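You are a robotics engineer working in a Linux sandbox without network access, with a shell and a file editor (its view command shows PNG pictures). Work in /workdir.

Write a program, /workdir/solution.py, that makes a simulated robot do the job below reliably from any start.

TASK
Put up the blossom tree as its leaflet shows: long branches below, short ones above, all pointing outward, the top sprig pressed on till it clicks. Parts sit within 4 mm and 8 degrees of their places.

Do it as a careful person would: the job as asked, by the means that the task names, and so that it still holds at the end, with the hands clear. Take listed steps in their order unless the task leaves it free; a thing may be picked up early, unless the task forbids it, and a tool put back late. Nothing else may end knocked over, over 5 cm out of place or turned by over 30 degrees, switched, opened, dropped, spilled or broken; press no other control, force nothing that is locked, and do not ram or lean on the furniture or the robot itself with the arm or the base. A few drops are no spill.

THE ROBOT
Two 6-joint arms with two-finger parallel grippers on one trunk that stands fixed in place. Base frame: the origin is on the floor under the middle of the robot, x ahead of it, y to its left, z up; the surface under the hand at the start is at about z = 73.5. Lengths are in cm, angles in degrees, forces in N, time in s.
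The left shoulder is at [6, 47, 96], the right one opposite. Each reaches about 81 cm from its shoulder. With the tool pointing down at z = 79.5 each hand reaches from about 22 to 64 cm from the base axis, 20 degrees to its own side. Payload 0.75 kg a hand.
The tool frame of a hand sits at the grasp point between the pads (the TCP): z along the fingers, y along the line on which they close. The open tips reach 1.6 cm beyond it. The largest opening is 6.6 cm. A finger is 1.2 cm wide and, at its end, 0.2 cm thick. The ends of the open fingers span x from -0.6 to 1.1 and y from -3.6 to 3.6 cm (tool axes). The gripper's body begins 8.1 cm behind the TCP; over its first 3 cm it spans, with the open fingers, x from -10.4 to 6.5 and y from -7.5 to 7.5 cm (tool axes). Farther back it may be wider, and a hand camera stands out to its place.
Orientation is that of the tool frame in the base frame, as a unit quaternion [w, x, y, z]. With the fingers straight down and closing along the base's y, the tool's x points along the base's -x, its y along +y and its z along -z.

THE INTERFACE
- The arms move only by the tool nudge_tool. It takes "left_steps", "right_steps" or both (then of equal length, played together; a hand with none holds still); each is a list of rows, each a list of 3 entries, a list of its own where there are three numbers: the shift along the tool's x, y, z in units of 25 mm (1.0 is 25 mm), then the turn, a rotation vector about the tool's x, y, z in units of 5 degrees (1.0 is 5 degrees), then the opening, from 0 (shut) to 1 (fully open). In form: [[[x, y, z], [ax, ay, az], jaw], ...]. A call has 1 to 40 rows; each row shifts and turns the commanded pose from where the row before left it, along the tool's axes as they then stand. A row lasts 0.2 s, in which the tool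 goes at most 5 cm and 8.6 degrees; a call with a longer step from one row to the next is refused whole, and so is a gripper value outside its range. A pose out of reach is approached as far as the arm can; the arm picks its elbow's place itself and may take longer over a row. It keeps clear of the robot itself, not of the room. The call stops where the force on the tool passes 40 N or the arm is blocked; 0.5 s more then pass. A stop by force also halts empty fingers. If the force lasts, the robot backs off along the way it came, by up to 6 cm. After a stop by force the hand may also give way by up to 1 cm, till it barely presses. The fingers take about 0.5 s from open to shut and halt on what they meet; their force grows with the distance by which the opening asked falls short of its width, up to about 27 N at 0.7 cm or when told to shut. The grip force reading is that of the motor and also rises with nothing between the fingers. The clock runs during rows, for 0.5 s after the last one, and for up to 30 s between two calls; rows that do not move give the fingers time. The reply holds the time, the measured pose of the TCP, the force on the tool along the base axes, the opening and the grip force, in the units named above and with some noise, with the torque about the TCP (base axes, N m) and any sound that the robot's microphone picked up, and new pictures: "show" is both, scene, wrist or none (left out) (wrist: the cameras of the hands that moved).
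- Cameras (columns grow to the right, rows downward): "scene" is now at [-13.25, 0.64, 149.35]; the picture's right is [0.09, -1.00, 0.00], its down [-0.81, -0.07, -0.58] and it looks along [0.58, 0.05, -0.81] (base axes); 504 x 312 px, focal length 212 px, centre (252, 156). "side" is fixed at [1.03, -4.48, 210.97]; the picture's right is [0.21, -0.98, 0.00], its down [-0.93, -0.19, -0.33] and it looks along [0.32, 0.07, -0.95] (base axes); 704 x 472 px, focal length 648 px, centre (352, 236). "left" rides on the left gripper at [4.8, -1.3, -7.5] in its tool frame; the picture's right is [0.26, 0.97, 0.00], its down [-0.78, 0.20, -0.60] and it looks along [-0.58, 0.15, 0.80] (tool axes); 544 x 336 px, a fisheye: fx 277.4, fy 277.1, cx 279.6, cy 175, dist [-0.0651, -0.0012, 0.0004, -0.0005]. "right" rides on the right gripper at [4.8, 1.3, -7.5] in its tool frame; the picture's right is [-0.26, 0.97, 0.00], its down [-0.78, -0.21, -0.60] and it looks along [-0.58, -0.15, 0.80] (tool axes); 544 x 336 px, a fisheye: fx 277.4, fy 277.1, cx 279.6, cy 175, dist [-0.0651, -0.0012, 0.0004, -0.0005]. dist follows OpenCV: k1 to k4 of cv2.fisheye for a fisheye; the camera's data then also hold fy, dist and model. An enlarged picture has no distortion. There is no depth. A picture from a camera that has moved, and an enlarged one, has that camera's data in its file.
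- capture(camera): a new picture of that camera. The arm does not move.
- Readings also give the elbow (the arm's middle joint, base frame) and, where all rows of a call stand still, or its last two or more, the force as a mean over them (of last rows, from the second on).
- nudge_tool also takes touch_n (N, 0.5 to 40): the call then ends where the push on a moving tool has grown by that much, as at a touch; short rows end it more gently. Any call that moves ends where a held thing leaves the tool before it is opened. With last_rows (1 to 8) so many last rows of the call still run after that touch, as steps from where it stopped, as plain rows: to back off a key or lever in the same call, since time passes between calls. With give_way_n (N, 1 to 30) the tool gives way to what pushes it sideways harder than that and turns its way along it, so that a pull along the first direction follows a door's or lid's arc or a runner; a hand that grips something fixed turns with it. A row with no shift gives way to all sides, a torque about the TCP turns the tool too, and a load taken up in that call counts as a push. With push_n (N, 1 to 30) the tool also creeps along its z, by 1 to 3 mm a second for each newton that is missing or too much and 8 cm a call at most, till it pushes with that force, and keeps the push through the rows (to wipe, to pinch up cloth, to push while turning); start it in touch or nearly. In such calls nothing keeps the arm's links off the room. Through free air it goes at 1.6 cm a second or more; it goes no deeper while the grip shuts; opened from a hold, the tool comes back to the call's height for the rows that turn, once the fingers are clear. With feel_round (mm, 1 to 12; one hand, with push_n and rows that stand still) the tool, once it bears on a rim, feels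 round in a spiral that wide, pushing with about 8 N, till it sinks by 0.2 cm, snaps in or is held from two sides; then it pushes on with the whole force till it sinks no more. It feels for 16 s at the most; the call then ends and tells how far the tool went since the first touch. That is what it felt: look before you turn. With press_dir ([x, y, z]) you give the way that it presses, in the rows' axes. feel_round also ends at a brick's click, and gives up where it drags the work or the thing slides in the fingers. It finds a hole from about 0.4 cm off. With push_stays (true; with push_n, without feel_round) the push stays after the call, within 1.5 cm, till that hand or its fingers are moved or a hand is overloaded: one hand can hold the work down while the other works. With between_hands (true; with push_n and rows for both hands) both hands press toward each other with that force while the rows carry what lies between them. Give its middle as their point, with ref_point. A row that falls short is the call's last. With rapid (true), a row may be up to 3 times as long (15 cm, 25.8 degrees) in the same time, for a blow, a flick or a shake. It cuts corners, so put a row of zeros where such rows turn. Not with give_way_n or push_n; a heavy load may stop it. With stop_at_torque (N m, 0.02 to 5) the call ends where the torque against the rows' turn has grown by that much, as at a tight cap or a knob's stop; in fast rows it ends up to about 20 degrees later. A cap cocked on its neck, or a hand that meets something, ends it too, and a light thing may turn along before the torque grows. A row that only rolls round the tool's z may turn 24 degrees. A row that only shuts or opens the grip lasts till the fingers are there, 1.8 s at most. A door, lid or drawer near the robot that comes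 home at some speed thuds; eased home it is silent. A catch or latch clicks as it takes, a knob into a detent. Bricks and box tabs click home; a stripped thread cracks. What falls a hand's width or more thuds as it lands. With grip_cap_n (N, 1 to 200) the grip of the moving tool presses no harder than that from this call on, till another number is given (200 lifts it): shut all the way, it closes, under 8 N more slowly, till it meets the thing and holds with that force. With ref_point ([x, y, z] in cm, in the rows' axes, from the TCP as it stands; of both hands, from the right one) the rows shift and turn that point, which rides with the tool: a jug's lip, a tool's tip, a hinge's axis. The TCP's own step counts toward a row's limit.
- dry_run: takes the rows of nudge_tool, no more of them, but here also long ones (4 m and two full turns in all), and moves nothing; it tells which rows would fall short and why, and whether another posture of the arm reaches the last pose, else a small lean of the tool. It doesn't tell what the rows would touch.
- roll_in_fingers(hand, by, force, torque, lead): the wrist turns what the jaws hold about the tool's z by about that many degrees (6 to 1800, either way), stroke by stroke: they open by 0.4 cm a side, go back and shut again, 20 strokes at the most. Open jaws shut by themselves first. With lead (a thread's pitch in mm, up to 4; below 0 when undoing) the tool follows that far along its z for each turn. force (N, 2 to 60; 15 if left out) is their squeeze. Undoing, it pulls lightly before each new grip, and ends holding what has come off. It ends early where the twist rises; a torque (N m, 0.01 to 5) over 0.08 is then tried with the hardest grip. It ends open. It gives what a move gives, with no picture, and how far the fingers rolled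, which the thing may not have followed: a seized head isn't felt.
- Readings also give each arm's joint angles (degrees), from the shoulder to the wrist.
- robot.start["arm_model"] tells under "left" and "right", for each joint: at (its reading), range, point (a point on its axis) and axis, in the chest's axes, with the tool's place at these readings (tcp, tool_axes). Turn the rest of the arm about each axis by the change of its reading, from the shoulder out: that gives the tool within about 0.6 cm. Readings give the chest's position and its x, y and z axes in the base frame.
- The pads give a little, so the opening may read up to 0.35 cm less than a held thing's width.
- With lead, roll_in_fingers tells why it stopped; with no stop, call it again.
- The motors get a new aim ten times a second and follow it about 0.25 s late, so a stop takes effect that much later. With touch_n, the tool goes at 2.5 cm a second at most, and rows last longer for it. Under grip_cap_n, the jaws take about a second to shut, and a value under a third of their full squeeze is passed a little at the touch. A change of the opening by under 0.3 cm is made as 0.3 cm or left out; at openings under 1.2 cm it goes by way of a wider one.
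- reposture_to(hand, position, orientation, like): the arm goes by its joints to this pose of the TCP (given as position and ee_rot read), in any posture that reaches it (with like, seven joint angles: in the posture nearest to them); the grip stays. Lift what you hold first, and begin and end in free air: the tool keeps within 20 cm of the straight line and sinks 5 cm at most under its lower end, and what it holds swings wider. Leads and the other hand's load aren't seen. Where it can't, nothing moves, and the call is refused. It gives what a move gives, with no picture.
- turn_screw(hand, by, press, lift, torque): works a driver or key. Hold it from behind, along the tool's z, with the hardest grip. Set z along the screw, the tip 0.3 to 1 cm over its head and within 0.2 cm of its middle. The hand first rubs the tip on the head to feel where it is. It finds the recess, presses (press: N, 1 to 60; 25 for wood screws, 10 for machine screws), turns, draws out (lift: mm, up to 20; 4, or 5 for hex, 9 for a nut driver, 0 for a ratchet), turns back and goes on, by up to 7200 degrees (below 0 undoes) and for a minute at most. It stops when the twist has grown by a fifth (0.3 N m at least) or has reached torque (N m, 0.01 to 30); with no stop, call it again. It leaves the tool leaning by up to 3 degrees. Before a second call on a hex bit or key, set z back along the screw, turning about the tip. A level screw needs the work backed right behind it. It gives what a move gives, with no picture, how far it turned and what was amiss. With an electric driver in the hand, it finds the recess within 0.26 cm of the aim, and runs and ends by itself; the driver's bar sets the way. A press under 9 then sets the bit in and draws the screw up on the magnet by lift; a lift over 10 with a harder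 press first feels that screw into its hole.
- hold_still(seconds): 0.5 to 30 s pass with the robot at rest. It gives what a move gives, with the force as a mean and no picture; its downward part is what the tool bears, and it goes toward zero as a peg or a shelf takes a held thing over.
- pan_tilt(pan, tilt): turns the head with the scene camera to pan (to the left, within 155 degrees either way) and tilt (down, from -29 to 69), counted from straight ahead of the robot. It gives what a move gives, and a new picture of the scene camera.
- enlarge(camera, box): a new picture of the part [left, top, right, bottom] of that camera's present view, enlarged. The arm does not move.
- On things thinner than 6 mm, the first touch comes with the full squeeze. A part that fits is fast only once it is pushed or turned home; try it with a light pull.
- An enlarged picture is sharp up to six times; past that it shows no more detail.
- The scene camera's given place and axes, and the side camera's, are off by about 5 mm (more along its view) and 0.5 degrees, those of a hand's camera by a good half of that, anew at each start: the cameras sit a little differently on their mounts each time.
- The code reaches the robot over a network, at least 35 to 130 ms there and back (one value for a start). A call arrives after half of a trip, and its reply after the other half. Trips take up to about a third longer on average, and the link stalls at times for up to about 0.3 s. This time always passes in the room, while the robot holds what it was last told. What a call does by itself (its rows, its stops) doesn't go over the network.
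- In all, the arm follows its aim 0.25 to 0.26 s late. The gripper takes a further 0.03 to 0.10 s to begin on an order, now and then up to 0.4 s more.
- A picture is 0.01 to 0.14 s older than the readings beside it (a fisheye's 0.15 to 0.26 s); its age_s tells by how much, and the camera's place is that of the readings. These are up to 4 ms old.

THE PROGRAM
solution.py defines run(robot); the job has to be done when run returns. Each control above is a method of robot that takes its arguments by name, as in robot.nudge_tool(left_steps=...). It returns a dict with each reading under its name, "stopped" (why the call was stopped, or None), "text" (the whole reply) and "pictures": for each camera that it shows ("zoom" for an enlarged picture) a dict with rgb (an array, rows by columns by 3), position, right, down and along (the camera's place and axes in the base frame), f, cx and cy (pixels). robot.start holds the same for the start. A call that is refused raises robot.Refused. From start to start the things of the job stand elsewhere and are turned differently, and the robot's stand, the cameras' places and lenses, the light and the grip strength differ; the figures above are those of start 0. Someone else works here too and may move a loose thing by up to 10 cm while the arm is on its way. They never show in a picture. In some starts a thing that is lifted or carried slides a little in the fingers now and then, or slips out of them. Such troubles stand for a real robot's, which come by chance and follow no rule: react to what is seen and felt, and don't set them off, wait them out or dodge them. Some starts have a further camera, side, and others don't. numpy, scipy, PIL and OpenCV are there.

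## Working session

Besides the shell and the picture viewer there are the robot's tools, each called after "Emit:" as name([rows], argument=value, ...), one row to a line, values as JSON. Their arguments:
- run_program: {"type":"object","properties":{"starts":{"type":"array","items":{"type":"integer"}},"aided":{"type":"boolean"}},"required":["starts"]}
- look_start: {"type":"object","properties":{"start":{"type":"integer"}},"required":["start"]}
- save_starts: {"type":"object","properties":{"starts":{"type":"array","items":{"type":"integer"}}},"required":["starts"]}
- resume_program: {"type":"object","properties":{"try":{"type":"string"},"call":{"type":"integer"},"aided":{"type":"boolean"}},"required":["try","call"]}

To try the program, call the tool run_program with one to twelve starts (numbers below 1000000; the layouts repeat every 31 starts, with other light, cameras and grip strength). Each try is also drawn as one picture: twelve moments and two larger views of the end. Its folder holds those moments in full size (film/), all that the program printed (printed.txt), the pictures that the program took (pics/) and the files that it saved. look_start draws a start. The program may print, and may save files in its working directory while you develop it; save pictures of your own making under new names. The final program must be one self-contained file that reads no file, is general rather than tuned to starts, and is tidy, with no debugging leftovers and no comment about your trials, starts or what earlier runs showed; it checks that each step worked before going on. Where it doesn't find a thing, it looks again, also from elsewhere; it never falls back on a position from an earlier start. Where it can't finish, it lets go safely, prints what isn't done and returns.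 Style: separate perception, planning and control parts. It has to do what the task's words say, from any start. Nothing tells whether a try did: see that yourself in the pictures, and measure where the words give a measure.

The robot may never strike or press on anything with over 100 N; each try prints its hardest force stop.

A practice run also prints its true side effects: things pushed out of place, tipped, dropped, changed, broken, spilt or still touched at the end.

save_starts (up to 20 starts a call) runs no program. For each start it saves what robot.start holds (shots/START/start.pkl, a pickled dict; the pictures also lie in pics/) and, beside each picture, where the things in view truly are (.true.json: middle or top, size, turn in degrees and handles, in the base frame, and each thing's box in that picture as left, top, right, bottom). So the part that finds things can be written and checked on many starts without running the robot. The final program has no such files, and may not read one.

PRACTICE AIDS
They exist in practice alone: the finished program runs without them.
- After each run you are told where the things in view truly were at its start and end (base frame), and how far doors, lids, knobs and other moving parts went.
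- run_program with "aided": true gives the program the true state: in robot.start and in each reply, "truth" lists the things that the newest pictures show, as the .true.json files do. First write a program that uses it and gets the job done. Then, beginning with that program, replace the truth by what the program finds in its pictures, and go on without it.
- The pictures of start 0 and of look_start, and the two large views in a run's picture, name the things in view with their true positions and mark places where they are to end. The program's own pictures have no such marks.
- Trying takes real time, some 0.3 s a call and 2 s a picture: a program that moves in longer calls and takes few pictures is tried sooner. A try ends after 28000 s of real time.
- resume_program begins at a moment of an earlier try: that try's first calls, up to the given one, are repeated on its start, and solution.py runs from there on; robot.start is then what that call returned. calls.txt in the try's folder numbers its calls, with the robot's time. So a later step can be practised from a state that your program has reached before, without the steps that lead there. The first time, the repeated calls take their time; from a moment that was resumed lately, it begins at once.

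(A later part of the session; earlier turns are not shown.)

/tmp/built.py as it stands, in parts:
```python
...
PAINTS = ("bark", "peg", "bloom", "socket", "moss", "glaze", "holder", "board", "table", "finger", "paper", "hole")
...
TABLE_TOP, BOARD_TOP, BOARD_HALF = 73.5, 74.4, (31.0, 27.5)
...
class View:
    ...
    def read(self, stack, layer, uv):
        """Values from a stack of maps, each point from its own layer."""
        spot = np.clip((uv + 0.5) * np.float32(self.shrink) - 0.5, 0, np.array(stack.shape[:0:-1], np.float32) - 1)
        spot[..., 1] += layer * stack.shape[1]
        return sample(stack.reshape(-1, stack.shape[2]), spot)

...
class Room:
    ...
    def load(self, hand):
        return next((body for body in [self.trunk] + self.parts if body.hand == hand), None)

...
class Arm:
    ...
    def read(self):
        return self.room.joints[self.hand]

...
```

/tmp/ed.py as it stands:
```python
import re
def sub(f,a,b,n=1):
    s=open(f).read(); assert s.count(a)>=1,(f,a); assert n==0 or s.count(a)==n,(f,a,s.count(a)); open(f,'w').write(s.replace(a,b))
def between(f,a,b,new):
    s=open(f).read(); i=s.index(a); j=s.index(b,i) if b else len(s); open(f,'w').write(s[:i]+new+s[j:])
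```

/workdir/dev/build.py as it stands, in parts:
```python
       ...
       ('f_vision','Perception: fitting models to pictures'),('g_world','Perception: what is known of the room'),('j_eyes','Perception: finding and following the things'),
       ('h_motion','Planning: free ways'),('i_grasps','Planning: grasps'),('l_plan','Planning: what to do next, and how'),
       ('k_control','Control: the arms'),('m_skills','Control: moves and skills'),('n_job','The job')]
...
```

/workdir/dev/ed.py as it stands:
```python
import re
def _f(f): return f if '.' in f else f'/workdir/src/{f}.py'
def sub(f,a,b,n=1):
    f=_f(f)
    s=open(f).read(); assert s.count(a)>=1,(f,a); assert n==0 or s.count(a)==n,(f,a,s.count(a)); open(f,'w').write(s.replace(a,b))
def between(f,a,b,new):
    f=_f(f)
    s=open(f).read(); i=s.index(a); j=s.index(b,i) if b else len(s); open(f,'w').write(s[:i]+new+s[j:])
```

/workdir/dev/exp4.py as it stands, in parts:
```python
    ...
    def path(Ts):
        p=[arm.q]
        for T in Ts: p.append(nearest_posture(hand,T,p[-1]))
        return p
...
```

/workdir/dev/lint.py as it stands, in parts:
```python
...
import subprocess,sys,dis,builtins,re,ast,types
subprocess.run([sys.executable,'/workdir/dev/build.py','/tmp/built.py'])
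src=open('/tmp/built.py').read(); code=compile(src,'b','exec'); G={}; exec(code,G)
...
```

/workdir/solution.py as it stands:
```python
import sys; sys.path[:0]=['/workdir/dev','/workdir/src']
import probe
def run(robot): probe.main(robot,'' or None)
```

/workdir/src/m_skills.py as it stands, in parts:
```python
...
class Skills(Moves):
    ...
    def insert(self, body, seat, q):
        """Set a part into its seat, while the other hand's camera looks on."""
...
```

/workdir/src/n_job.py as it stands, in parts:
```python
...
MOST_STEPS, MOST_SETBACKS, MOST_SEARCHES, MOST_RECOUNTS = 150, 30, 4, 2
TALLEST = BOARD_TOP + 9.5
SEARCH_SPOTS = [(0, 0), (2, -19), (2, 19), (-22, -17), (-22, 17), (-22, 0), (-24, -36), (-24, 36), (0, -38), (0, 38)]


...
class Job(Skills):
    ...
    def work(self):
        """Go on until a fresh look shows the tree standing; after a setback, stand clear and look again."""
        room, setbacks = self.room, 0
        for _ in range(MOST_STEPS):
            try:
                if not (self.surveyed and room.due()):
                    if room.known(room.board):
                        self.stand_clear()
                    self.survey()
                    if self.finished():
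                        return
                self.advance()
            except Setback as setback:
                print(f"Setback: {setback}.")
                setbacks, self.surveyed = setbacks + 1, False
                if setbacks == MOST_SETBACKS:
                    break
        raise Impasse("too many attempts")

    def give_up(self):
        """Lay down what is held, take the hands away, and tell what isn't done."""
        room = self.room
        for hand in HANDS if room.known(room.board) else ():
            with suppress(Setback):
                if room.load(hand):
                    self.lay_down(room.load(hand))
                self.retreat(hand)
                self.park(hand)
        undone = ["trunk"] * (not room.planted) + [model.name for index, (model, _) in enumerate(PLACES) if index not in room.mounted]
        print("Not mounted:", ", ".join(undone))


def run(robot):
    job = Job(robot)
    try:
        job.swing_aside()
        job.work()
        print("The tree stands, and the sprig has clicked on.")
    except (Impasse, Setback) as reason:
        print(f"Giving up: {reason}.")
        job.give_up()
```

Emit:
run_program(starts=[167,168,169,170,171,172,173,174,193,195,197,199])

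```text
start 167: the program ran to its end; ended at 1060 s after 585 calls; force stops 0; side effects: none; picture: runs/039_start167/film.png
truly, at the start (base frame, cm): blue glazed pot middle [48.5, 0.8, 77.1], turned 91.0 degrees; tree trunk middle [32.8, -0.5, 82.7], turned 69.0 degrees; long branch middle [33.5, 32.6, 75.1], turned -149.0 degrees; long branch middle [39.7, 14.1, 78.8], turned 90.0 degrees; long branch middle [48.9, 14.2, 78.8], turned 90.0 degrees; long branch middle [58.1, 14.3, 78.8], turned 90.0 degrees; short branch middle [50.2, -19.5, 76.0], turned -46.0 degrees; short branch middle [44.0, -13.4, 76.4], turned 13.0 degrees; short branch middle [51.6, -39.9, 75.1], turned -55.0 degrees; top sprig middle [62.3, -17.1, 75.5], turned 93.0 degrees; blossom tree work board middle [56.2, -5.7, 75.4], turned -90.0 degrees
truly, at the end (base frame, cm): blue glazed pot middle [48.5, 0.8, 77.1], turned 91.0 degrees; tree trunk middle [48.5, 0.8, 85.0], turned 90.0 degrees; long branch middle [55.9, -6.6, 87.4], turned -45.0 degrees; long branch middle [41.1, -6.6, 86.4], turned -135.0 degrees; long branch middle [41.1, 8.1, 87.2], turned 135.0 degrees; long branch middle [55.8, 8.2, 86.6], turned 45.0 degrees; short branch middle [48.7, 6.7, 91.5], turned 90.0 degrees; short branch middle [42.8, -1.1, 92.3], turned -160.0 degrees; short branch middle [54.0, -1.5, 91.9], turned -20.0 degrees; top sprig middle [48.3, 0.6, 95.8], turned -147.0 degrees
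Setback: the left hand was held up on its way.
Setback: the sprig is not where it was.
DONE
off 0.00/0.0 0.00/0.0 0.00/0.0 0.00/0.0 0.00/0.0 0.00/0.0 0.00/0.0 0.00/0.0 cpu 143 wall 1976

start 168: the program ran to its end; ended at 990 s after 586 calls; force stops 0; side effects: none; picture: runs/039_start168/film.png
truly, at the start (base frame, cm): blue glazed pot middle [60.2, -7.2, 77.1], turned -3.0 degrees; tree trunk middle [41.0, -5.9, 82.7], turned -159.0 degrees; long branch middle [33.1, 19.9, 75.4], turned -119.0 degrees; long branch middle [42.4, 25.6, 75.3], turned 69.0 degrees; long branch middle [53.6, 7.1, 75.9], turned 97.0 degrees; long branch middle [63.9, 25.0, 75.8], turned 125.0 degrees; short branch middle [36.6, -24.6, 76.4], turned 86.0 degrees; short branch middle [43.8, -20.6, 78.7], turned -88.0 degrees; short branch middle [52.3, -20.4, 78.7], turned -88.0 degrees; top sprig middle [38.4, 5.0, 75.5], turned 92.0 degrees; blossom tree work board middle [59.9, -1.5, 75.4], turned -88.0 degrees
truly, at the end (base frame, cm): blue glazed pot middle [53.1, -7.6, 77.1], turned -7.0 degrees; tree trunk middle [53.1, -7.6, 85.0], turned 83.0 degrees; long branch middle [46.7, 0.6, 87.2], turned 128.0 degrees; long branch middle [44.9, -14.1, 86.4], turned -142.0 degrees; long branch middle [61.3, -1.1, 86.6], turned 38.0 degrees; long branch middle [59.6, -15.8, 87.4], turned -52.0 degrees; short branch middle [47.2, -8.8, 92.3], turned -167.0 degrees; short branch middle [54.0, -1.7, 91.5], turned 83.0 degrees; short branch middle [58.3, -10.5, 91.9], turned -27.0 degrees; top sprig middle [52.8, -7.7, 95.8], turned -167.0 degrees
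truly, parts that move: red gift box right front ear turns from 90 (shut) to 0 (open) degrees: -0 at the start, -0 to -0 on the way, -0 at the end; red gift box front wall turns from 90 (shut) to 0 (open) degrees: 0 at the start, 0 to 0 on the way, 0 at the end; red gift box left front ear turns from 90 (shut) to 0 (open) degrees: -0 at the start, -0 to -0 on the way, -0 at the end
Setback: the right arm can't reach that far.
DONE
off 0.00/0.0 0.00/0.0 0.00/0.0 0.00/0.0 0.00/0.0 0.00/0.0 0.00/0.0 0.00/0.0 cpu 132 wall 1946

start 169: the program ran to its end; ended at 1002 s after 595 calls; force stops 0; side effects: none; picture: runs/039_start169/film.png
truly, at the start (base frame, cm): blue glazed pot middle [50.6, 6.5, 77.1], turned 75.0 degrees; tree trunk middle [34.1, -3.3, 82.7], turned -8.0 degrees; long branch middle [30.9, 21.5, 76.5], turned 77.0 degrees; long branch middle [40.4, 23.7, 78.8], turned 88.0 degrees; long branch middle [49.6, 23.4, 78.8], turned 88.0 degrees; long branch middle [60.6, 30.3, 75.4], turned 41.0 degrees; short branch middle [33.8, -19.2, 76.4], turned 125.0 degrees; short branch middle [39.2, 8.4, 76.4], turned 115.0 degrees; short branch middle [50.2, -36.5, 75.0], turned 17.0 degrees; top sprig middle [52.1, -14.7, 75.5], turned -37.0 degrees; blossom tree work board middle [56.0, 3.2, 75.4], turned -92.0 degrees
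truly, at the end (base frame, cm): blue glazed pot middle [50.6, 6.5, 77.1], turned 75.0 degrees; tree trunk middle [50.6, 6.5, 85.0], turned -14.0 degrees; long branch middle [56.0, -2.4, 86.6], turned -59.0 degrees; long branch middle [59.5, 11.9, 87.2], turned 31.0 degrees; long branch middle [45.3, 15.4, 86.4], turned 121.0 degrees; long branch middle [41.7, 1.1, 87.4], turned -149.0 degrees; short branch middle [56.4, 4.9, 91.5], turned -14.0 degrees; short branch middle [47.1, 1.7, 91.9], turned -124.0 degrees; short branch middle [50.2, 12.5, 92.3], turned 96.0 degrees; top sprig middle [50.6, 6.8, 95.8], turned 93.0 degrees
Setback: the trunk is not where it was.
Setback: the right hand was held up on its way.
Setback: the short has moved.
DONE
off 0.00/0.0 0.00/0.0 0.00/0.0 0.00/0.0 0.00/0.0 0.00/0.0 0.00/0.0 0.00/0.0 cpu 127 wall 1995

start 170: the program ran to its end; ended at 889 s after 494 calls; force stops 0; side effects: none; picture: runs/039_start170/film.png
truly, at the start (base frame, cm): blue glazed pot middle [53.8, -0.9, 77.1], turned -90.0 degrees; tree trunk middle [40.6, -6.4, 82.7], turned -4.0 degrees; long branch middle [34.4, 19.0, 78.8], turned 90.0 degrees; long branch middle [43.6, 19.0, 78.8], turned 90.0 degrees; long branch middle [52.8, 19.0, 78.8], turned 90.0 degrees; long branch middle [67.1, 32.6, 75.1], turned -55.0 degrees; short branch middle [50.0, -33.4, 74.9], turned 168.0 degrees; short branch middle [41.4, -34.2, 75.5], turned 100.0 degrees; short branch middle [31.4, -0.3, 75.9], turned 131.0 degrees; top sprig middle [60.3, -12.8, 75.5], turned 79.0 degrees; blossom tree work board middle [59.8, -0.9, 75.4], turned -90.0 degrees
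truly, at the end (base frame, cm): blue glazed pot middle [48.7, -3.6, 77.1], turned -86.0 degrees; tree trunk middle [48.7, -3.6, 85.0], turned 2.0 degrees; long branch middle [41.6, -11.2, 87.4], turned -133.0 degrees; long branch middle [41.0, 3.5, 86.4], turned 137.0 degrees; long branch middle [55.8, 4.1, 87.2], turned 47.0 degrees; long branch middle [56.3, -10.7, 86.6], turned -43.0 degrees; short branch middle [54.7, -3.6, 91.5], turned 2.0 degrees; short branch middle [46.7, 2.0, 92.3], turned 112.0 degrees; short branch middle [46.6, -9.2, 91.9], turned -108.0 degrees; top sprig middle [48.7, -3.3, 95.8], turned 81.0 degrees
truly, parts that move: red gift box front wall turns from 90 (shut) to 0 (open) degrees: 0 at the start, 0 to 0 on the way, 0 at the end; red gift box right front ear turns from 90 (shut) to 0 (open) degrees: -0 at the start, -0 to -0 on the way, -0 at the end; red gift box left front ear turns from 90 (shut) to 0 (open) degrees: -0 at the start, -0 to -0 on the way, -0 at the end
DONE
off 0.00/0.0 0.00/0.0 0.00/0.0 0.00/0.0 0.00/0.0 0.00/0.0 0.00/0.0 0.00/0.0 cpu 117 wall 1796

start 171: the program ran to its end; ended at 926 s after 537 calls; force stops 0; side effects: none; picture: runs/039_start171/film.png
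truly, at the start (base frame, cm): blue glazed pot middle [61.3, -14.6, 77.1], turned -23.0 degrees; tree trunk middle [40.4, -10.2, 82.7], turned 11.0 degrees; long branch middle [36.0, 16.6, 78.8], turned 88.0 degrees; long branch middle [46.0, 20.8, 75.6], turned 103.0 degrees; long branch middle [54.4, 16.0, 78.8], turned 88.0 degrees; long branch middle [54.8, 27.9, 75.1], turned -36.0 degrees; short branch middle [32.6, -30.0, 76.3], turned -29.0 degrees; short branch middle [52.8, 1.7, 76.4], turned 86.0 degrees; short branch middle [36.7, 1.3, 76.4], turned 38.0 degrees; top sprig middle [50.9, -32.1, 75.2], turned -26.0 degrees; blossom tree work board middle [60.9, -4.1, 75.4], turned -92.0 degrees
truly, at the end (base frame, cm): blue glazed pot middle [51.7, -9.2, 77.1], turned -23.0 degrees; tree trunk middle [51.7, -9.2, 85.0], turned -22.0 degrees; long branch middle [47.6, 0.4, 86.4], turned 113.0 degrees; long branch middle [61.3, -5.1, 87.2], turned 23.0 degrees; long branch middle [55.7, -18.8, 86.6], turned -67.0 degrees; long branch middle [42.1, -13.2, 87.4], turned -157.0 degrees; short branch middle [47.5, -13.4, 91.9], turned -132.0 degrees; short branch middle [52.1, -3.2, 92.3], turned 88.0 degrees; short branch middle [57.1, -11.6, 91.5], turned -22.0 degrees; top sprig middle [51.8, -9.0, 95.8], turned 46.0 degrees
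truly, parts that move: red gift box right front ear turns from 90 (shut) to 0 (open) degrees: -0 at the start, -0 to -0 on the way, -0 at the end; red gift box front wall turns from 90 (shut) to 0 (open) degrees: 0 at the start, 0 to 0 on the way, 0 at the end; red gift box left front ear turns from 90 (shut) to 0 (open) degrees: -0 at the start, -0 to -0 on the way, -0 at the end
Setback: the trunk is not where it was.
DONE
off 0.00/0.0 0.00/0.0 0.00/0.0 0.00/0.0 0.00/0.0 0.00/0.0 0.00/0.0 0.00/0.0 cpu 117 wall 1863

start 172: the program ran to its end; ended at 712 s after 442 calls; force stops 0; side effects: none; picture: runs/039_start172/film.png
truly, at the start (base frame, cm): blue glazed pot middle [53.7, -4.5, 77.1], turned -105.0 degrees; tree trunk middle [35.6, -7.5, 82.7], turned -13.0 degrees; long branch middle [33.0, 24.6, 75.3], turned 77.0 degrees; long branch middle [35.8, 6.6, 76.0], turned 169.0 degrees; long branch middle [46.6, 25.6, 75.3], turned 103.0 degrees; long branch middle [61.1, 18.3, 78.8], turned 92.0 degrees; short branch middle [42.1, -33.7, 75.5], turned -9.0 degrees; short branch middle [52.3, -27.0, 75.9], turned -117.0 degrees; short branch middle [52.7, -22.4, 76.0], turned 147.0 degrees; top sprig middle [47.1, 7.6, 75.5], turned -99.0 degrees; blossom tree work board middle [59.9, -1.7, 75.4], turned -88.0 degrees
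truly, at the end (base frame, cm): blue glazed pot middle [53.7, -4.5, 77.1], turned -105.0 degrees; tree trunk middle [53.7, -4.5, 85.0], turned -13.0 degrees; long branch middle [48.2, 4.3, 86.4], turned 122.0 degrees; long branch middle [59.2, -13.4, 86.6], turned -58.0 degrees; long branch middle [44.8, -10.0, 87.4], turned -148.0 degrees; long branch middle [62.6, 1.0, 87.2], turned 32.0 degrees; short branch middle [53.2, 1.4, 92.3], turned 97.0 degrees; short branch middle [50.2, -9.4, 91.9], turned -123.0 degrees; short branch middle [59.5, -6.1, 91.5], turned -13.0 degrees; top sprig middle [53.7, -4.3, 95.8], turned 82.0 degrees
truly, parts that move: red gift box right front ear turns from 90 (shut) to 0 (open) degrees: -0 at the start, -0 to -0 on the way, -0 at the end; red gift box front wall turns from 90 (shut) to 0 (open) degrees: 0 at the start, 0 to 0 on the way, 0 at the end; red gift box left front ear turns from 90 (shut) to 0 (open) degrees: -0 at the start, -0 to -0 on the way, -0 at the end
Setback: the right arm stopped: stopped in row 7 (right hand): the held thing left the tool; the commanded pose is now the measured one.
DONE
off 0.00/0.0 0.00/0.0 0.00/0.0 0.00/0.0 0.00/0.0 0.00/0.0 0.00/0.0 0.00/0.0 cpu 103 wall 1630

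start 173: the program ran to its end; ended at 970 s after 605 calls; force stops 0; side effects: none; picture: runs/039_start173/film.png
truly, at the start (base frame, cm): blue glazed pot middle [49.7, -7.2, 77.1], turned 30.0 degrees; tree trunk middle [31.5, -5.2, 82.9], turned -89.0 degrees; long branch middle [29.0, 6.9, 76.6], turned -88.0 degrees; long branch middle [38.4, 14.8, 78.8], turned 91.0 degrees; long branch middle [47.6, 15.0, 78.8], turned 91.0 degrees; long branch middle [59.5, 22.7, 75.4], turned 180.0 degrees; short branch middle [28.3, -12.6, 76.4], turned -158.0 degrees; short branch middle [30.1, -33.6, 75.5], turned 59.0 degrees; short branch middle [49.3, -29.6, 76.4], turned -127.0 degrees; top sprig middle [42.0, -27.9, 75.5], turned -23.0 degrees; blossom tree work board middle [55.0, -4.9, 75.4], turned -89.0 degrees; blossom tree leaflet middle [74.9, -4.6, 87.7], turned -89.0 degrees
truly, at the end (base frame, cm): blue glazed pot middle [50.0, -7.6, 77.1], turned 31.0 degrees; tree trunk middle [50.0, -7.7, 85.0], turned -148.0 degrees; long branch middle [60.2, -9.9, 86.4], turned -13.0 degrees; long branch middle [47.7, -17.8, 87.2], turned -103.0 degrees; long branch middle [39.8, -5.4, 86.6], turned 167.0 degrees; long branch middle [52.2, 2.5, 87.4], turned 77.0 degrees; short branch middle [54.6, -11.5, 92.3], turned -38.0 degrees; short branch middle [48.9, -1.8, 91.9], turned 102.0 degrees; short branch middle [44.8, -10.7, 91.5], turned -148.0 degrees; top sprig middle [50.1, -7.4, 95.8], turned 68.0 degrees
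Setback: the long does not go down.
Setback: the right arm can't reach that far.
Setback: the short is not where it was.
DONE
off 0.00/0.0 0.00/0.0 0.00/0.0 0.00/0.0 0.00/0.0 0.00/0.0 0.00/0.0 0.00/0.0 cpu 102 wall 1905

start 174: the program ran to its end; ended at 1386 s after 781 calls; force stops 0; side effects: none; picture: runs/039_start174/film.png
truly, at the start (base frame, cm): blue glazed pot middle [63.9, -15.2, 77.1], turned 75.0 degrees; tree trunk middle [53.0, 1.5, 78.8], turned -65.0 degrees; long branch middle [35.5, 18.1, 75.4], turned 116.0 degrees; long branch middle [43.3, 19.0, 75.4], turned 44.0 degrees; long branch middle [54.8, 12.0, 78.8], turned 92.0 degrees; long branch middle [64.0, 12.3, 78.8], turned 92.0 degrees; short branch middle [36.2, -29.0, 76.0], turned 128.0 degrees; short branch middle [50.0, -29.5, 76.4], turned 108.0 degrees; short branch middle [58.0, -33.7, 76.3], turned -100.0 degrees; top sprig middle [47.8, -18.7, 75.5], turned -148.0 degrees; blossom tree work board middle [62.4, -7.7, 75.4], turned -88.0 degrees
truly, at the end (base frame, cm): blue glazed pot middle [54.7, -14.5, 77.1], turned 108.0 degrees; tree trunk middle [54.7, -14.5, 85.0], turned 16.0 degrees; long branch middle [63.9, -19.5, 86.6], turned -29.0 degrees; long branch middle [45.6, -9.5, 86.4], turned 151.0 degrees; long branch middle [49.7, -23.6, 87.4], turned -119.0 degrees; long branch middle [59.8, -5.4, 87.2], turned 61.0 degrees; short branch middle [54.1, -20.4, 91.9], turned -94.0 degrees; short branch middle [51.4, -9.6, 92.3], turned 126.0 degrees; short branch middle [60.5, -13.1, 91.5], turned 16.0 degrees; top sprig middle [54.7, -14.3, 95.8], turned 84.0 degrees
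truly, parts that move: red gift box front wall turns from 90 (shut) to 0 (open) degrees: 0 at the start, 0 to 0 on the way, 0 at the end; red gift box right front ear turns from 90 (shut) to 0 (open) degrees: -0 at the start, -0 to -0 on the way, -0 at the end; red gift box left front ear turns from 90 (shut) to 0 (open) degrees: -0 at the start, -0 to -0 on the way, -0 at the end
Setback: the left hand was held up on its way.
Setback: the left hand was held up on its way.
Setback: the long does not go in.
DONE
off 0.00/0.0 0.00/0.0 0.00/0.0 0.00/0.0 0.00/0.0 0.00/0.0 0.00/0.0 0.00/0.0 cpu 164 wall 2437

start 193: the program ran to its end; ended at 874 s after 523 calls; force stops 0; side effects: none; picture: runs/039_start193/film.png
truly, at the start (base frame, cm): blue glazed pot middle [49.3, 2.2, 77.1], turned -176.0 degrees; tree trunk middle [32.5, 2.5, 82.7], turned 138.0 degrees; long branch middle [32.0, 17.6, 78.8], turned 87.0 degrees; long branch middle [41.2, 17.0, 78.8], turned 87.0 degrees; long branch middle [50.4, 16.5, 78.8], turned 87.0 degrees; long branch middle [59.6, 15.9, 78.8], turned 87.0 degrees; short branch middle [28.9, -21.7, 77.2], turned 84.0 degrees; short branch middle [36.0, -16.8, 76.0], turned 44.0 degrees; short branch middle [46.6, -35.5, 75.5], turned -69.0 degrees; top sprig middle [50.5, -9.6, 75.5], turned -3.0 degrees; blossom tree work board middle [56.3, -3.8, 75.4], turned -93.0 degrees
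truly, at the end (base frame, cm): blue glazed pot middle [49.2, 2.2, 77.1], turned -176.0 degrees; tree trunk middle [49.3, 2.2, 85.0], turned 93.0 degrees; long branch middle [57.0, -4.7, 87.4], turned -42.0 degrees; long branch middle [42.3, -5.6, 86.4], turned -132.0 degrees; long branch middle [41.5, 9.2, 87.2], turned 138.0 degrees; long branch middle [56.2, 10.0, 86.6], turned 48.0 degrees; short branch middle [54.9, 0.3, 91.9], turned -17.0 degrees; short branch middle [49.1, 8.2, 91.5], turned 93.0 degrees; short branch middle [43.7, 0.0, 92.3], turned -157.0 degrees; top sprig middle [49.0, 2.2, 95.8], turned -176.0 degrees
Setback: the short has moved.
DONE
off 0.00/0.0 0.00/0.0 0.00/0.0 0.00/0.0 0.00/0.0 0.00/0.0 0.00/0.0 0.00/0.0 cpu 108 wall 1860

start 195: the program ran to its end; ended at 816 s after 485 calls; force stops 0; side effects: none; picture: runs/039_start195/film.png
truly, at the start (base frame, cm): blue glazed pot middle [51.6, 4.8, 77.1], turned 95.0 degrees; tree trunk middle [31.8, -1.6, 82.9], turned -87.0 degrees; long branch middle [28.8, 18.2, 78.8], turned 93.0 degrees; long branch middle [38.0, 18.7, 78.8], turned 93.0 degrees; long branch middle [47.2, 19.1, 78.8], turned 93.0 degrees; long branch middle [58.0, 24.4, 75.6], turned 98.0 degrees; short branch middle [60.4, -24.5, 76.4], turned 59.0 degrees; short branch middle [36.9, -33.2, 75.5], turned -39.0 degrees; short branch middle [56.6, -12.3, 76.4], turned 44.0 degrees; top sprig middle [39.5, -10.8, 75.5], turned -9.0 degrees; blossom tree work board middle [55.3, -0.4, 75.4], turned -87.0 degrees; blossom tree leaflet middle [75.2, 0.6, 87.7], turned -87.0 degrees
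truly, at the end (base frame, cm): blue glazed pot middle [51.6, 4.8, 77.1], turned 95.0 degrees; tree trunk middle [51.7, 4.8, 85.0], turned 6.0 degrees; long branch middle [59.8, -1.7, 86.6], turned -39.0 degrees; long branch middle [45.1, -3.3, 87.4], turned -129.0 degrees; long branch middle [43.6, 11.4, 86.4], turned 141.0 degrees; long branch middle [58.2, 12.9, 87.2], turned 51.0 degrees; short branch middle [49.2, 10.3, 92.3], turned 116.0 degrees; short branch middle [57.6, 5.2, 91.5], turned 6.0 degrees; short branch middle [50.0, -0.9, 91.9], turned -104.0 degrees; top sprig middle [51.6, 5.1, 95.8], turned 93.0 degrees
Setback: the left arm stopped: stopped in row 3 (left hand): the held thing left the tool; the commanded pose is now the measured one.
DONE
off 0.00/0.0 0.00/0.0 0.00/0.0 0.00/0.0 0.00/0.0 0.00/0.0 0.00/0.0 0.00/0.0 cpu 93 wall 1652

start 197: the program ran to its end; ended at 969 s after 551 calls; force stops 0; side effects: none; picture: runs/039_start197/film.png
truly, at the start (base frame, cm): blue glazed pot middle [54.2, -10.0, 77.1], turned -90.0 degrees; tree trunk middle [36.6, -4.0, 82.7], turned -67.0 degrees; long branch middle [34.7, 10.0, 78.8], turned 90.0 degrees; long branch middle [43.9, 10.0, 78.8], turned 90.0 degrees; long branch middle [53.1, 10.0, 78.8], turned 90.0 degrees; long branch middle [61.5, 10.4, 77.0], turned -96.0 degrees; short branch middle [32.6, -28.7, 76.4], turned -161.0 degrees; short branch middle [38.2, -23.9, 76.4], turned -16.0 degrees; short branch middle [56.7, -31.1, 76.4], turned 49.0 degrees; top sprig middle [63.9, -27.4, 75.5], turned 3.0 degrees; blossom tree work board middle [60.2, -10.0, 75.4], turned -90.0 degrees
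truly, at the end (base frame, cm): blue glazed pot middle [54.2, -10.0, 77.1], turned -90.0 degrees; tree trunk middle [54.2, -9.9, 85.0], turned 179.0 degrees; long branch middle [46.9, -2.5, 86.6], turned 134.0 degrees; long branch middle [61.6, -2.6, 87.4], turned 44.0 degrees; long branch middle [61.5, -17.4, 86.4], turned -46.0 degrees; long branch middle [46.8, -17.2, 87.2], turned -136.0 degrees; short branch middle [56.0, -15.6, 92.3], turned -71.0 degrees; short branch middle [48.3, -9.6, 91.5], turned 179.0 degrees; short branch middle [56.5, -4.4, 91.9], turned 69.0 degrees; top sprig middle [54.4, -9.8, 95.8], turned 33.0 degrees
truly, parts that move: red gift box front wall turns from 90 (shut) to 0 (open) degrees: 0 at the start, 0 to 0 on the way, 0 at the end; red gift box left front ear turns from 90 (shut) to 0 (open) degrees: -0 at the start, -0 to -0 on the way, -0 at the end; red gift box right front ear turns from 90 (shut) to 0 (open) degrees: -0 at the start, -0 to -0 on the way, -0 at the end
DONE
off 0.00/0.0 0.00/0.0 0.00/0.0 0.00/0.0 0.00/0.0 0.00/0.0 0.00/0.0 0.00/0.0 cpu 89 wall 1852

start 199: the program ran to its end; ended at 1071 s after 583 calls; force stops 0; side effects: none; picture: runs/039_start199/film.png
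truly, at the start (base frame, cm): blue glazed pot middle [60.2, -7.2, 77.1], turned -3.0 degrees; tree trunk middle [41.0, -5.9, 82.7], turned -159.0 degrees; long branch middle [33.1, 19.9, 75.4], turned -119.0 degrees; long branch middle [42.4, 25.6, 75.3], turned 69.0 degrees; long branch middle [53.6, 7.1, 75.9], turned 97.0 degrees; long branch middle [63.9, 25.0, 75.8], turned 125.0 degrees; short branch middle [36.6, -24.6, 76.4], turned 86.0 degrees; short branch middle [43.8, -20.6, 78.7], turned -88.0 degrees; short branch middle [52.3, -20.4, 78.7], turned -88.0 degrees; top sprig middle [38.4, 5.0, 75.5], turned 92.0 degrees; blossom tree work board middle [59.9, -1.5, 75.4], turned -88.0 degrees
truly, at the end (base frame, cm): blue glazed pot middle [50.3, -7.8, 77.1], turned 6.0 degrees; tree trunk middle [50.3, -7.8, 85.0], turned 6.0 degrees; long branch middle [42.2, -1.2, 86.4], turned 141.0 degrees; long branch middle [43.7, -15.8, 87.4], turned -129.0 degrees; long branch middle [56.9, 0.3, 87.2], turned 51.0 degrees; long branch middle [58.4, -14.3, 86.6], turned -39.0 degrees; short branch middle [47.9, -2.3, 92.3], turned 116.0 degrees; short branch middle [56.2, -7.4, 91.5], turned 6.0 degrees; short branch middle [48.6, -13.5, 91.9], turned -104.0 degrees; top sprig middle [50.2, -7.5, 95.8], turned 99.0 degrees
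truly, parts that move: red gift box left front ear turns from 90 (shut) to 0 (open) degrees: -0 at the start, -0 to -0 on the way, -0 at the end; red gift box right front ear turns from 90 (shut) to 0 (open) degrees: -0 at the start, -0 to -0 on the way, -0 at the end; red gift box front wall turns from 90 (shut) to 0 (open) degrees: 0 at the start, 0 to 0 on the way, 0 at the end
Setback: the trunk is not where it was.
Setback: the fingers missed the short.
DONE
off 0.00/0.0 0.00/0.0 0.00/0.0 0.00/0.0 0.00/0.0 0.00/0.0 0.00/0.0 0.00/0.0 cpu 154 wall 2005
```

View /workdir/runs/039_start174/film.png

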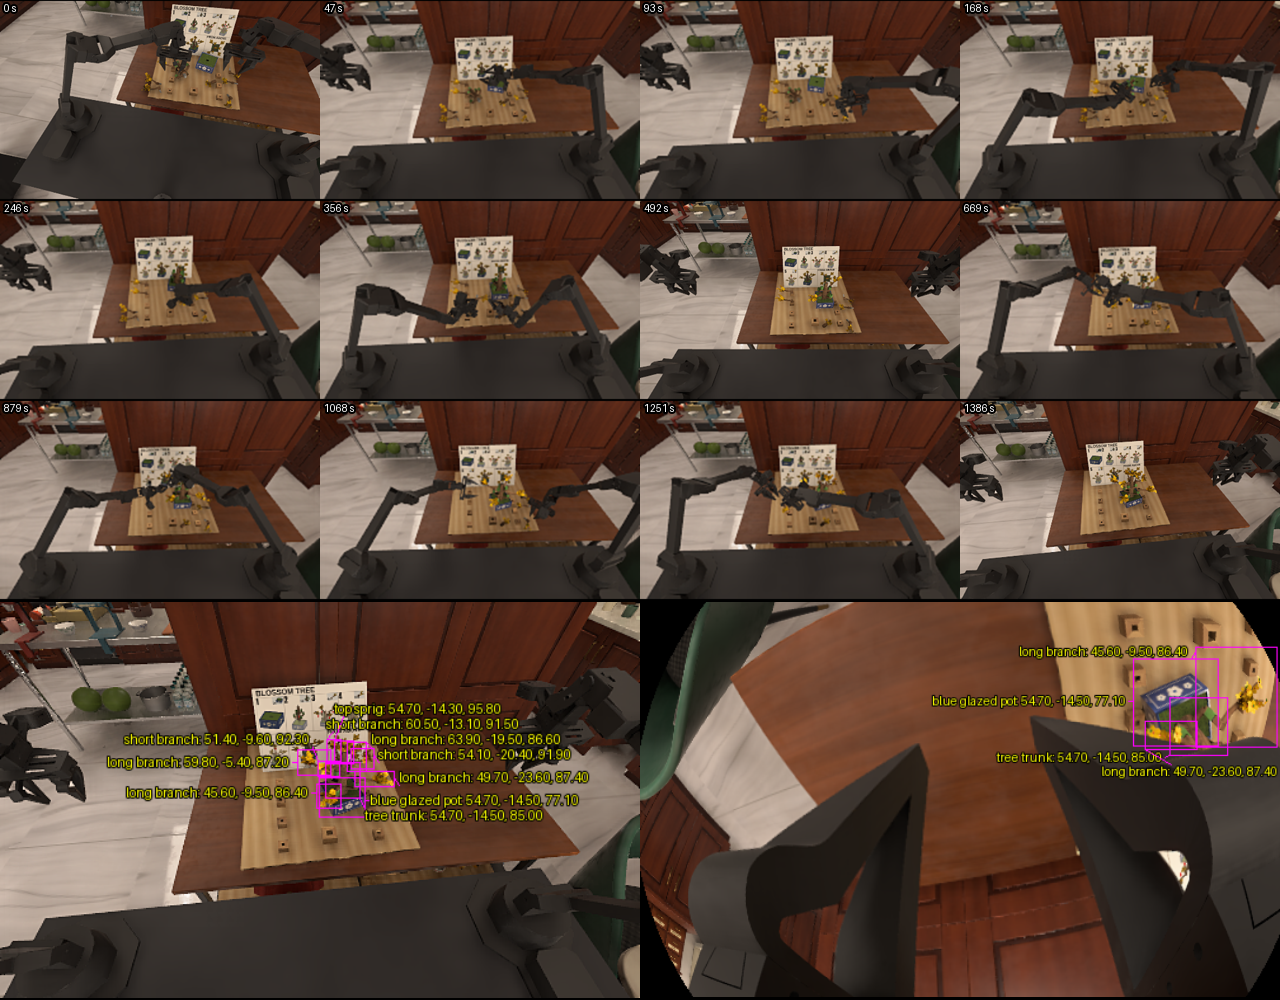

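```bash
cd /workdir; dev/py dev/build.py; dev/py dev/lint.py; sed -n 1,45p solution.py; grep -n "^# " solution.py; grep -nE "open\(|pickle|truth|import |print\(|sleep|os\." solution.py; awk 'length($0)>150 {print FILENAME": "FNR": "length($0)}' solution.py
```

```text
/workdir/solution.py 2888 lines
/tmp/built.py 2888 lines
unknown attributes {'SIDES'} longest line 154
"""Puts up the blossom tree: the trunk into the pot, four long branches, three short ones, and the sprig till it clicks.

Perception fits models of the kit to the cameras' pictures, and keeps the things' poses and the arms' errors in one filter.
Planning chooses grasps, hand-overs, seats and free ways. Control drives the soft arms and checks every step by sight.
Lengths are in cm. A pose is a 4x4 matrix in the base frame unless said otherwise.
"""
from contextlib import suppress
from copy import copy
from functools import cached_property, lru_cache
from operator import attrgetter
import re
from typing import NamedTuple

import cv2
import numpy as np
from scipy import ndimage
from scipy.spatial.transform import Rotation


# ----------------------------------------------------------------------------------------------------------------------
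# Geometry
# ----------------------------------------------------------------------------------------------------------------------

UP = np.array([0.0, 0.0, 1.0])
RANDOM = np.random.default_rng(0)


def unit(v):
    v = np.asarray(v, float)
    return v / np.maximum(np.linalg.norm(v, axis=-1, keepdims=True), 1e-12)


def norm(v):
    return float(np.linalg.norm(v))


def pose(R=None, p=None):
    T = np.eye(4)
    if R is not None:
        T[:3, :3] = R
    if p is not None:
        T[:3, 3] = p
    return T


20:# ----------------------------------------------------------------------------------------------------------------------
21:# Geometry
22:# ----------------------------------------------------------------------------------------------------------------------
133:# ----------------------------------------------------------------------------------------------------------------------
134:# The arms' kinematics
135:# ----------------------------------------------------------------------------------------------------------------------
205:# ----------------------------------------------------------------------------------------------------------------------
206:# Rough shapes
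207:# ----------------------------------------------------------------------------------------------------------------------
327:# ----------------------------------------------------------------------------------------------------------------------
328:# Perception: models of things
329:# ----------------------------------------------------------------------------------------------------------------------
468:# ----------------------------------------------------------------------------------------------------------------------
469:# Perception: the kit
470:# ----------------------------------------------------------------------------------------------------------------------
558:# ----------------------------------------------------------------------------------------------------------------------
559:# Perception: fitting models to pictures
560:# ----------------------------------------------------------------------------------------------------------------------
562:# For each paint, with the board at BOARD_TINT: mean and spread of lightness ln(G), warmth ln(R/B) and hue ln(RB/GG),
563:# then the slopes of warmth on lightness, of hue on lightness and of hue on warmth.
815:# ----------------------------------------------------------------------------------------------------------------------
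816:# Perception: what is known of the room
817:# ----------------------------------------------------------------------------------------------------------------------
1108:# ----------------------------------------------------------------------------------------------------------------------
1109:# Perception: finding and following the things
1110:# ----------------------------------------------------------------------------------------------------------------------
1439:# ----------------------------------------------------------------------------------------------------------------------
1440:# Planning: free ways
1441:# ----------------------------------------------------------------------------------------------------------------------
1575:# ----------------------------------------------------------------------------------------------------------------------
1576:# Planning: grasps
1577:# ----------------------------------------------------------------------------------------------------------------------
1690:# ----------------------------------------------------------------------------------------------------------------------
1691:# Planning: what to do next, and how
1692:# ----------------------------------------------------------------------------------------------------------------------
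2089:# ----------------------------------------------------------------------------------------------------------------------
2090:# Control: the arms
2091:# ----------------------------------------------------------------------------------------------------------------------
2093:# A joint rests off its command by a sag, and by a friction band against its last move; both grow with its load.
2256:# ----------------------------------------------------------------------------------------------------------------------
2257:# Control: moves and skills
2258:# ----------------------------------------------------------------------------------------------------------------------
2650:# ----------------------------------------------------------------------------------------------------------------------
2651:# The job
2652:# ----------------------------------------------------------------------------------------------------------------------
7:from contextlib import suppress
8:from copy import copy
9:from functools import cached_property, lru_cache
10:from operator import attrgetter
11:import re
12:from typing import NamedTuple
14:import cv2
15:import numpy as np
16:from scipy import ndimage
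17:from scipy.spatial.transform import Rotation
2861:                print(f"Setback: {setback}.")
2877:        print("Not mounted:", ", ".join(undone))
2885:        print("The tree stands, and the sprig has clicked on.")
2887:        print(f"Giving up: {reason}.")
solution.py: 485: 151
solution.py: 579: 154
solution.py: 622: 151
solution.py: 957: 152
solution.py: 1673: 151
```

```bash
cd /workdir; for s in 167 173 174 199; do echo == $s; grep -B3 -E "SETBACK" runs/039_start$s/log.txt | cut -c1-150 | grep -v "^--" ; done | head -70
```

```text
== 167
[237 493s]  park right
[240 505s]  obs l:lo 10/15 -> long 0.23cm 10.4d 
[241 507s]  settle 0.15 0.4d -> 0.15 0.4d in 0
[242 509s]  SETBACK the left hand was held up on its way
[523 972s] pick_up sprig right site0 cost 2.7
[525 983s]  obs r:sp 0/14 -> sprig LOST
[525 983s]  obs r:sp 0/14 -> sprig LOST
[525 983s]  SETBACK the sprig is not where it was
== 173
[184 312s]   slide push_home [ 1.37  0.28 -2.08] 1.9d F [-8.2, 9.6, 12.0]
[187 312s]   obs l:lo 7/7 r:lo 9/15 s:lo 0/0 l:tr 55/61 r:tr 52/57 s:tr 2/2 -> long 0.01cm 0.1d  trunk 0.22cm 0.8d 
[187 312s]   offset [-0.1   0.11  1.8 ] [ 1.1  1.4 -1.1] F [-8.2, 9.6, 12.0]
[187 312s]   SETBACK the long does not go down
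[443 715s]   obs l:sh 7/8 r:sh 3/5 s:sh 7/8 l:tr 40/52 r:tr 25/34 s:tr 51/73 -> short 0.01cm 0.3d  trunk 0.01cm 0.1d 
[443 715s]   offset [-0.01  0.01  1.33] [-0.1 -0.3 -0.1] F [12.7, 11.1, 0.5]
[443 715s]  fix short 
[445 719s]   SETBACK the right arm can't reach that far
[467 749s] hand_over short site1 [ 55  48  61  32  30 -69] [  23    7  125   84   43 -137]
[471 762s]  obs l:sh 4/11 r:sh 3/11 -> short LOST
[471 762s]  obs l:sh 5/10 r:sh 3/9 -> short LOST
[471 762s]  SETBACK the short is not where it was
== 174
[263 470s]  shut left 1.34 9.4
[263 470s]  draw_out long
[266 474s]   force left [18.4, -12.8, -12.4] follow
[266 474s]   SETBACK the left hand was held up on its way
[288 518s]   force left [16.1, -10.9, -7.9] follow
[289 520s]   force left [19.7, -13.8, -12.8] follow
[290 521s]   force left [6.9, -6.6, -13.6] follow
[290 521s]   SETBACK the left hand was held up on its way
[491 895s]   slide enter [ 0.31  0.41 -0.55] 0.8d F [7.7, 6.7, 0.3]
[494 895s]   obs l:lo 14/14 r:lo 6/7 s:lo 9/9 l:tr 61/84 r:tr 11/13 s:tr 49/58 -> long 0.02cm 0.3d  trunk 0.01cm 0.0d 
[494 895s]   offset [ 0.16 -0.16  2.04] [-0.4 -0.4 -0.3] F [7.7, 6.7, 0.3]
[494 895s]  SETBACK the long does not go in
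== 199
[22 47s] obs l:tr 12/116 -> trunk LOST
[24 56s] obs l:tr 14/137 -> trunk LOST
[24 56s] obs l:tr 19/142 -> trunk LOST
[24 56s] SETBACK the trunk is not where it was
[437 785s]  settle 0.07 0.5d -> 0.07 0.5d in 0
[438 787s]  slide come_up [ 0.01  0.03 -0.04] 0.5d F [0.8, 2.4, 0.0]
[439 790s]  shut right 1.69 9.9
[441 794s]  SETBACK the fingers missed the short
```

```bash
cd /workdir; for n in 485 579 622 957 1673; do sed -n ${n}p solution.py; done; grep -n "class Setback" -B2 -A4 src/*.py; grep -n "SIDES" src/*.py
```

```text
    "sprig": [(-1.6, 0.0, 5.2, 1.0), (-0.4, -0.3, 5.8, 0.8), (0.1, -0.4, 6.6, 0.7), (0.1, 0.5, 6.5, 0.6), (0.1, 0.2, 4.8, 1.1), (1.9, -0.1, 5.3, 0.9)]}
LOOK_ALIKES = {"bark": [("holder", 0.25), ("table", 0.15)], "socket": [("moss", 0.5)], "moss": [("socket", 0.5)], "glaze": [("peg", 0.5), ("paper", 0.5)],
        self.chance = np.array([(chance[paint] + sum(share * chance[twin] for twin, share in LOOK_ALIKES.get(paint, ()))) / total for paint in PAINTS])
            marks = [reach and view.edges(body.form, inv(new.camera(view)) @ new.place(body, view.joints), reach, hides) for view, body, hides in pairs]
        cost = np.array([self.beside(grasp.tool, grasp.width, self.apart_from(grasp.point) & own) for grasp, own in zip(self.each, later)], np.float32)
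src/h_motion.py-5-
src/h_motion.py-6-
src/h_motion.py:7:class Setback(Exception):
src/h_motion.py-8-    """A step did not go as planned; the job goes on from a fresh look."""
src/h_motion.py-9-
src/h_motion.py-10-
src/h_motion.py-11-def travel(a, b):
src/d_models.py:73:    SIDES = sphere_points(160)
src/d_models.py:122:        for side in self.SIDES:
src/f_vision.py:192:            side = (toward @ model.SIDES.T).argmax(1)
```

```bash
cd /workdir; cat > /tmp/e.py <<'EOF'
import sys; sys.path.insert(0,'/workdir/dev')
from ed import *
sub('e_kit','(0.1, 0.5, 6.5, 0.6), (0.1, 0.2, 4.8, 1.1), (1.9, -0.1, 5.3, 0.9)]}','(0.1, 0.5, 6.5, 0.6), (0.1, 0.2, 4.8, 1.1),\n              (1.9, -0.1, 5.3, 0.9)]}')
sub('f_vision','''"moss": [("socket", 0.5)], "glaze": [("peg", 0.5), ("paper", 0.5)],
               "peg":''','''"moss": [("socket", 0.5)],
               "glaze": [("peg", 0.5), ("paper", 0.5)], "peg":''')
sub('f_vision','''LOOK_ALIKES.get(paint, ()))) / total for paint in PAINTS])''','''LOOK_ALIKES.get(paint, ()))) / total
                                for paint in PAINTS])''')
sub('g_world','''reach, hides) for view, body, hides in pairs]''','''reach, hides)
                     for view, body, hides in pairs]''')
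sub('i_grasps','''& own) for grasp, own in zip(self.each, later)], np.float32)''','''& own)
                         for grasp, own in zip(self.each, later)], np.float32)''')
sub('n_job','''TALLEST = BOARD_TOP + 9.5
''','''TALLEST = BOARD_TOP + 9.5
MISHAPS = (Setback, ArithmeticError, LookupError, ValueError)  # a fit or a plan that breaks down is a setback too
''')
sub('n_job','            except Setback as setback:\n','            except MISHAPS as setback:\n')
sub('n_job','            with suppress(Setback):\n                if room.load(hand):','            with suppress(*MISHAPS):\n                if room.load(hand):')
sub('n_job','    except (Impasse, Setback) as reason:','    except (Impasse, *MISHAPS) as reason:')
EOF
dev/py /tmp/e.py; dev/py dev/build.py; dev/py dev/lint.py; cp solution.py backup/solution_040.py; rm -rf backup/src_v9; cp -r src backup/src_v9; python3 -c "import ast;ast.parse(open('solution.py').read())"; tail -50 solution.py
```

```text
/workdir/solution.py 2893 lines
/tmp/built.py 2893 lines
unknown attributes {'SIDES'} longest line 150
        if room.due() or not room.parts or self.recounts == MOST_RECOUNTS:
            return not room.due()
        self.recounts += 1
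        self.take_stock()
        for index in list(room.mounted):
            if any(part.sure and part.model is PLACES[index][0] for part in room.parts):
                room.doubt(index)
        return False

    def work(self):
        """Go on until a fresh look shows the tree standing; after a setback, stand clear and look again."""
        room, setbacks = self.room, 0
        for _ in range(MOST_STEPS):
            try:
                if not (self.surveyed and room.due()):
                    if room.known(room.board):
                        self.stand_clear()
                    self.survey()
                    if self.finished():
                        return
                self.advance()
            except MISHAPS as setback:
                print(f"Setback: {setback}.")
                setbacks, self.surveyed = setbacks + 1, False
                if setbacks == MOST_SETBACKS:
                    break
        raise Impasse("too many attempts")

    def give_up(self):
        """Lay down what is held, take the hands away, and tell what isn't done."""
        room = self.room
        for hand in HANDS if room.known(room.board) else ():
            with suppress(*MISHAPS):
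                if room.load(hand):
                    self.lay_down(room.load(hand))
                self.retreat(hand)
                self.park(hand)
        undone = ["trunk"] * (not room.planted) + [model.name for index, (model, _) in enumerate(PLACES) if index not in room.mounted]
        print("Not mounted:", ", ".join(undone))


def run(robot):
    job = Job(robot)
    try:
        job.swing_aside()
        job.work()
        print("The tree stands, and the sprig has clicked on.")
    except (Impasse, *MISHAPS) as reason:
        print(f"Giving up: {reason}.")
        job.give_up()
```

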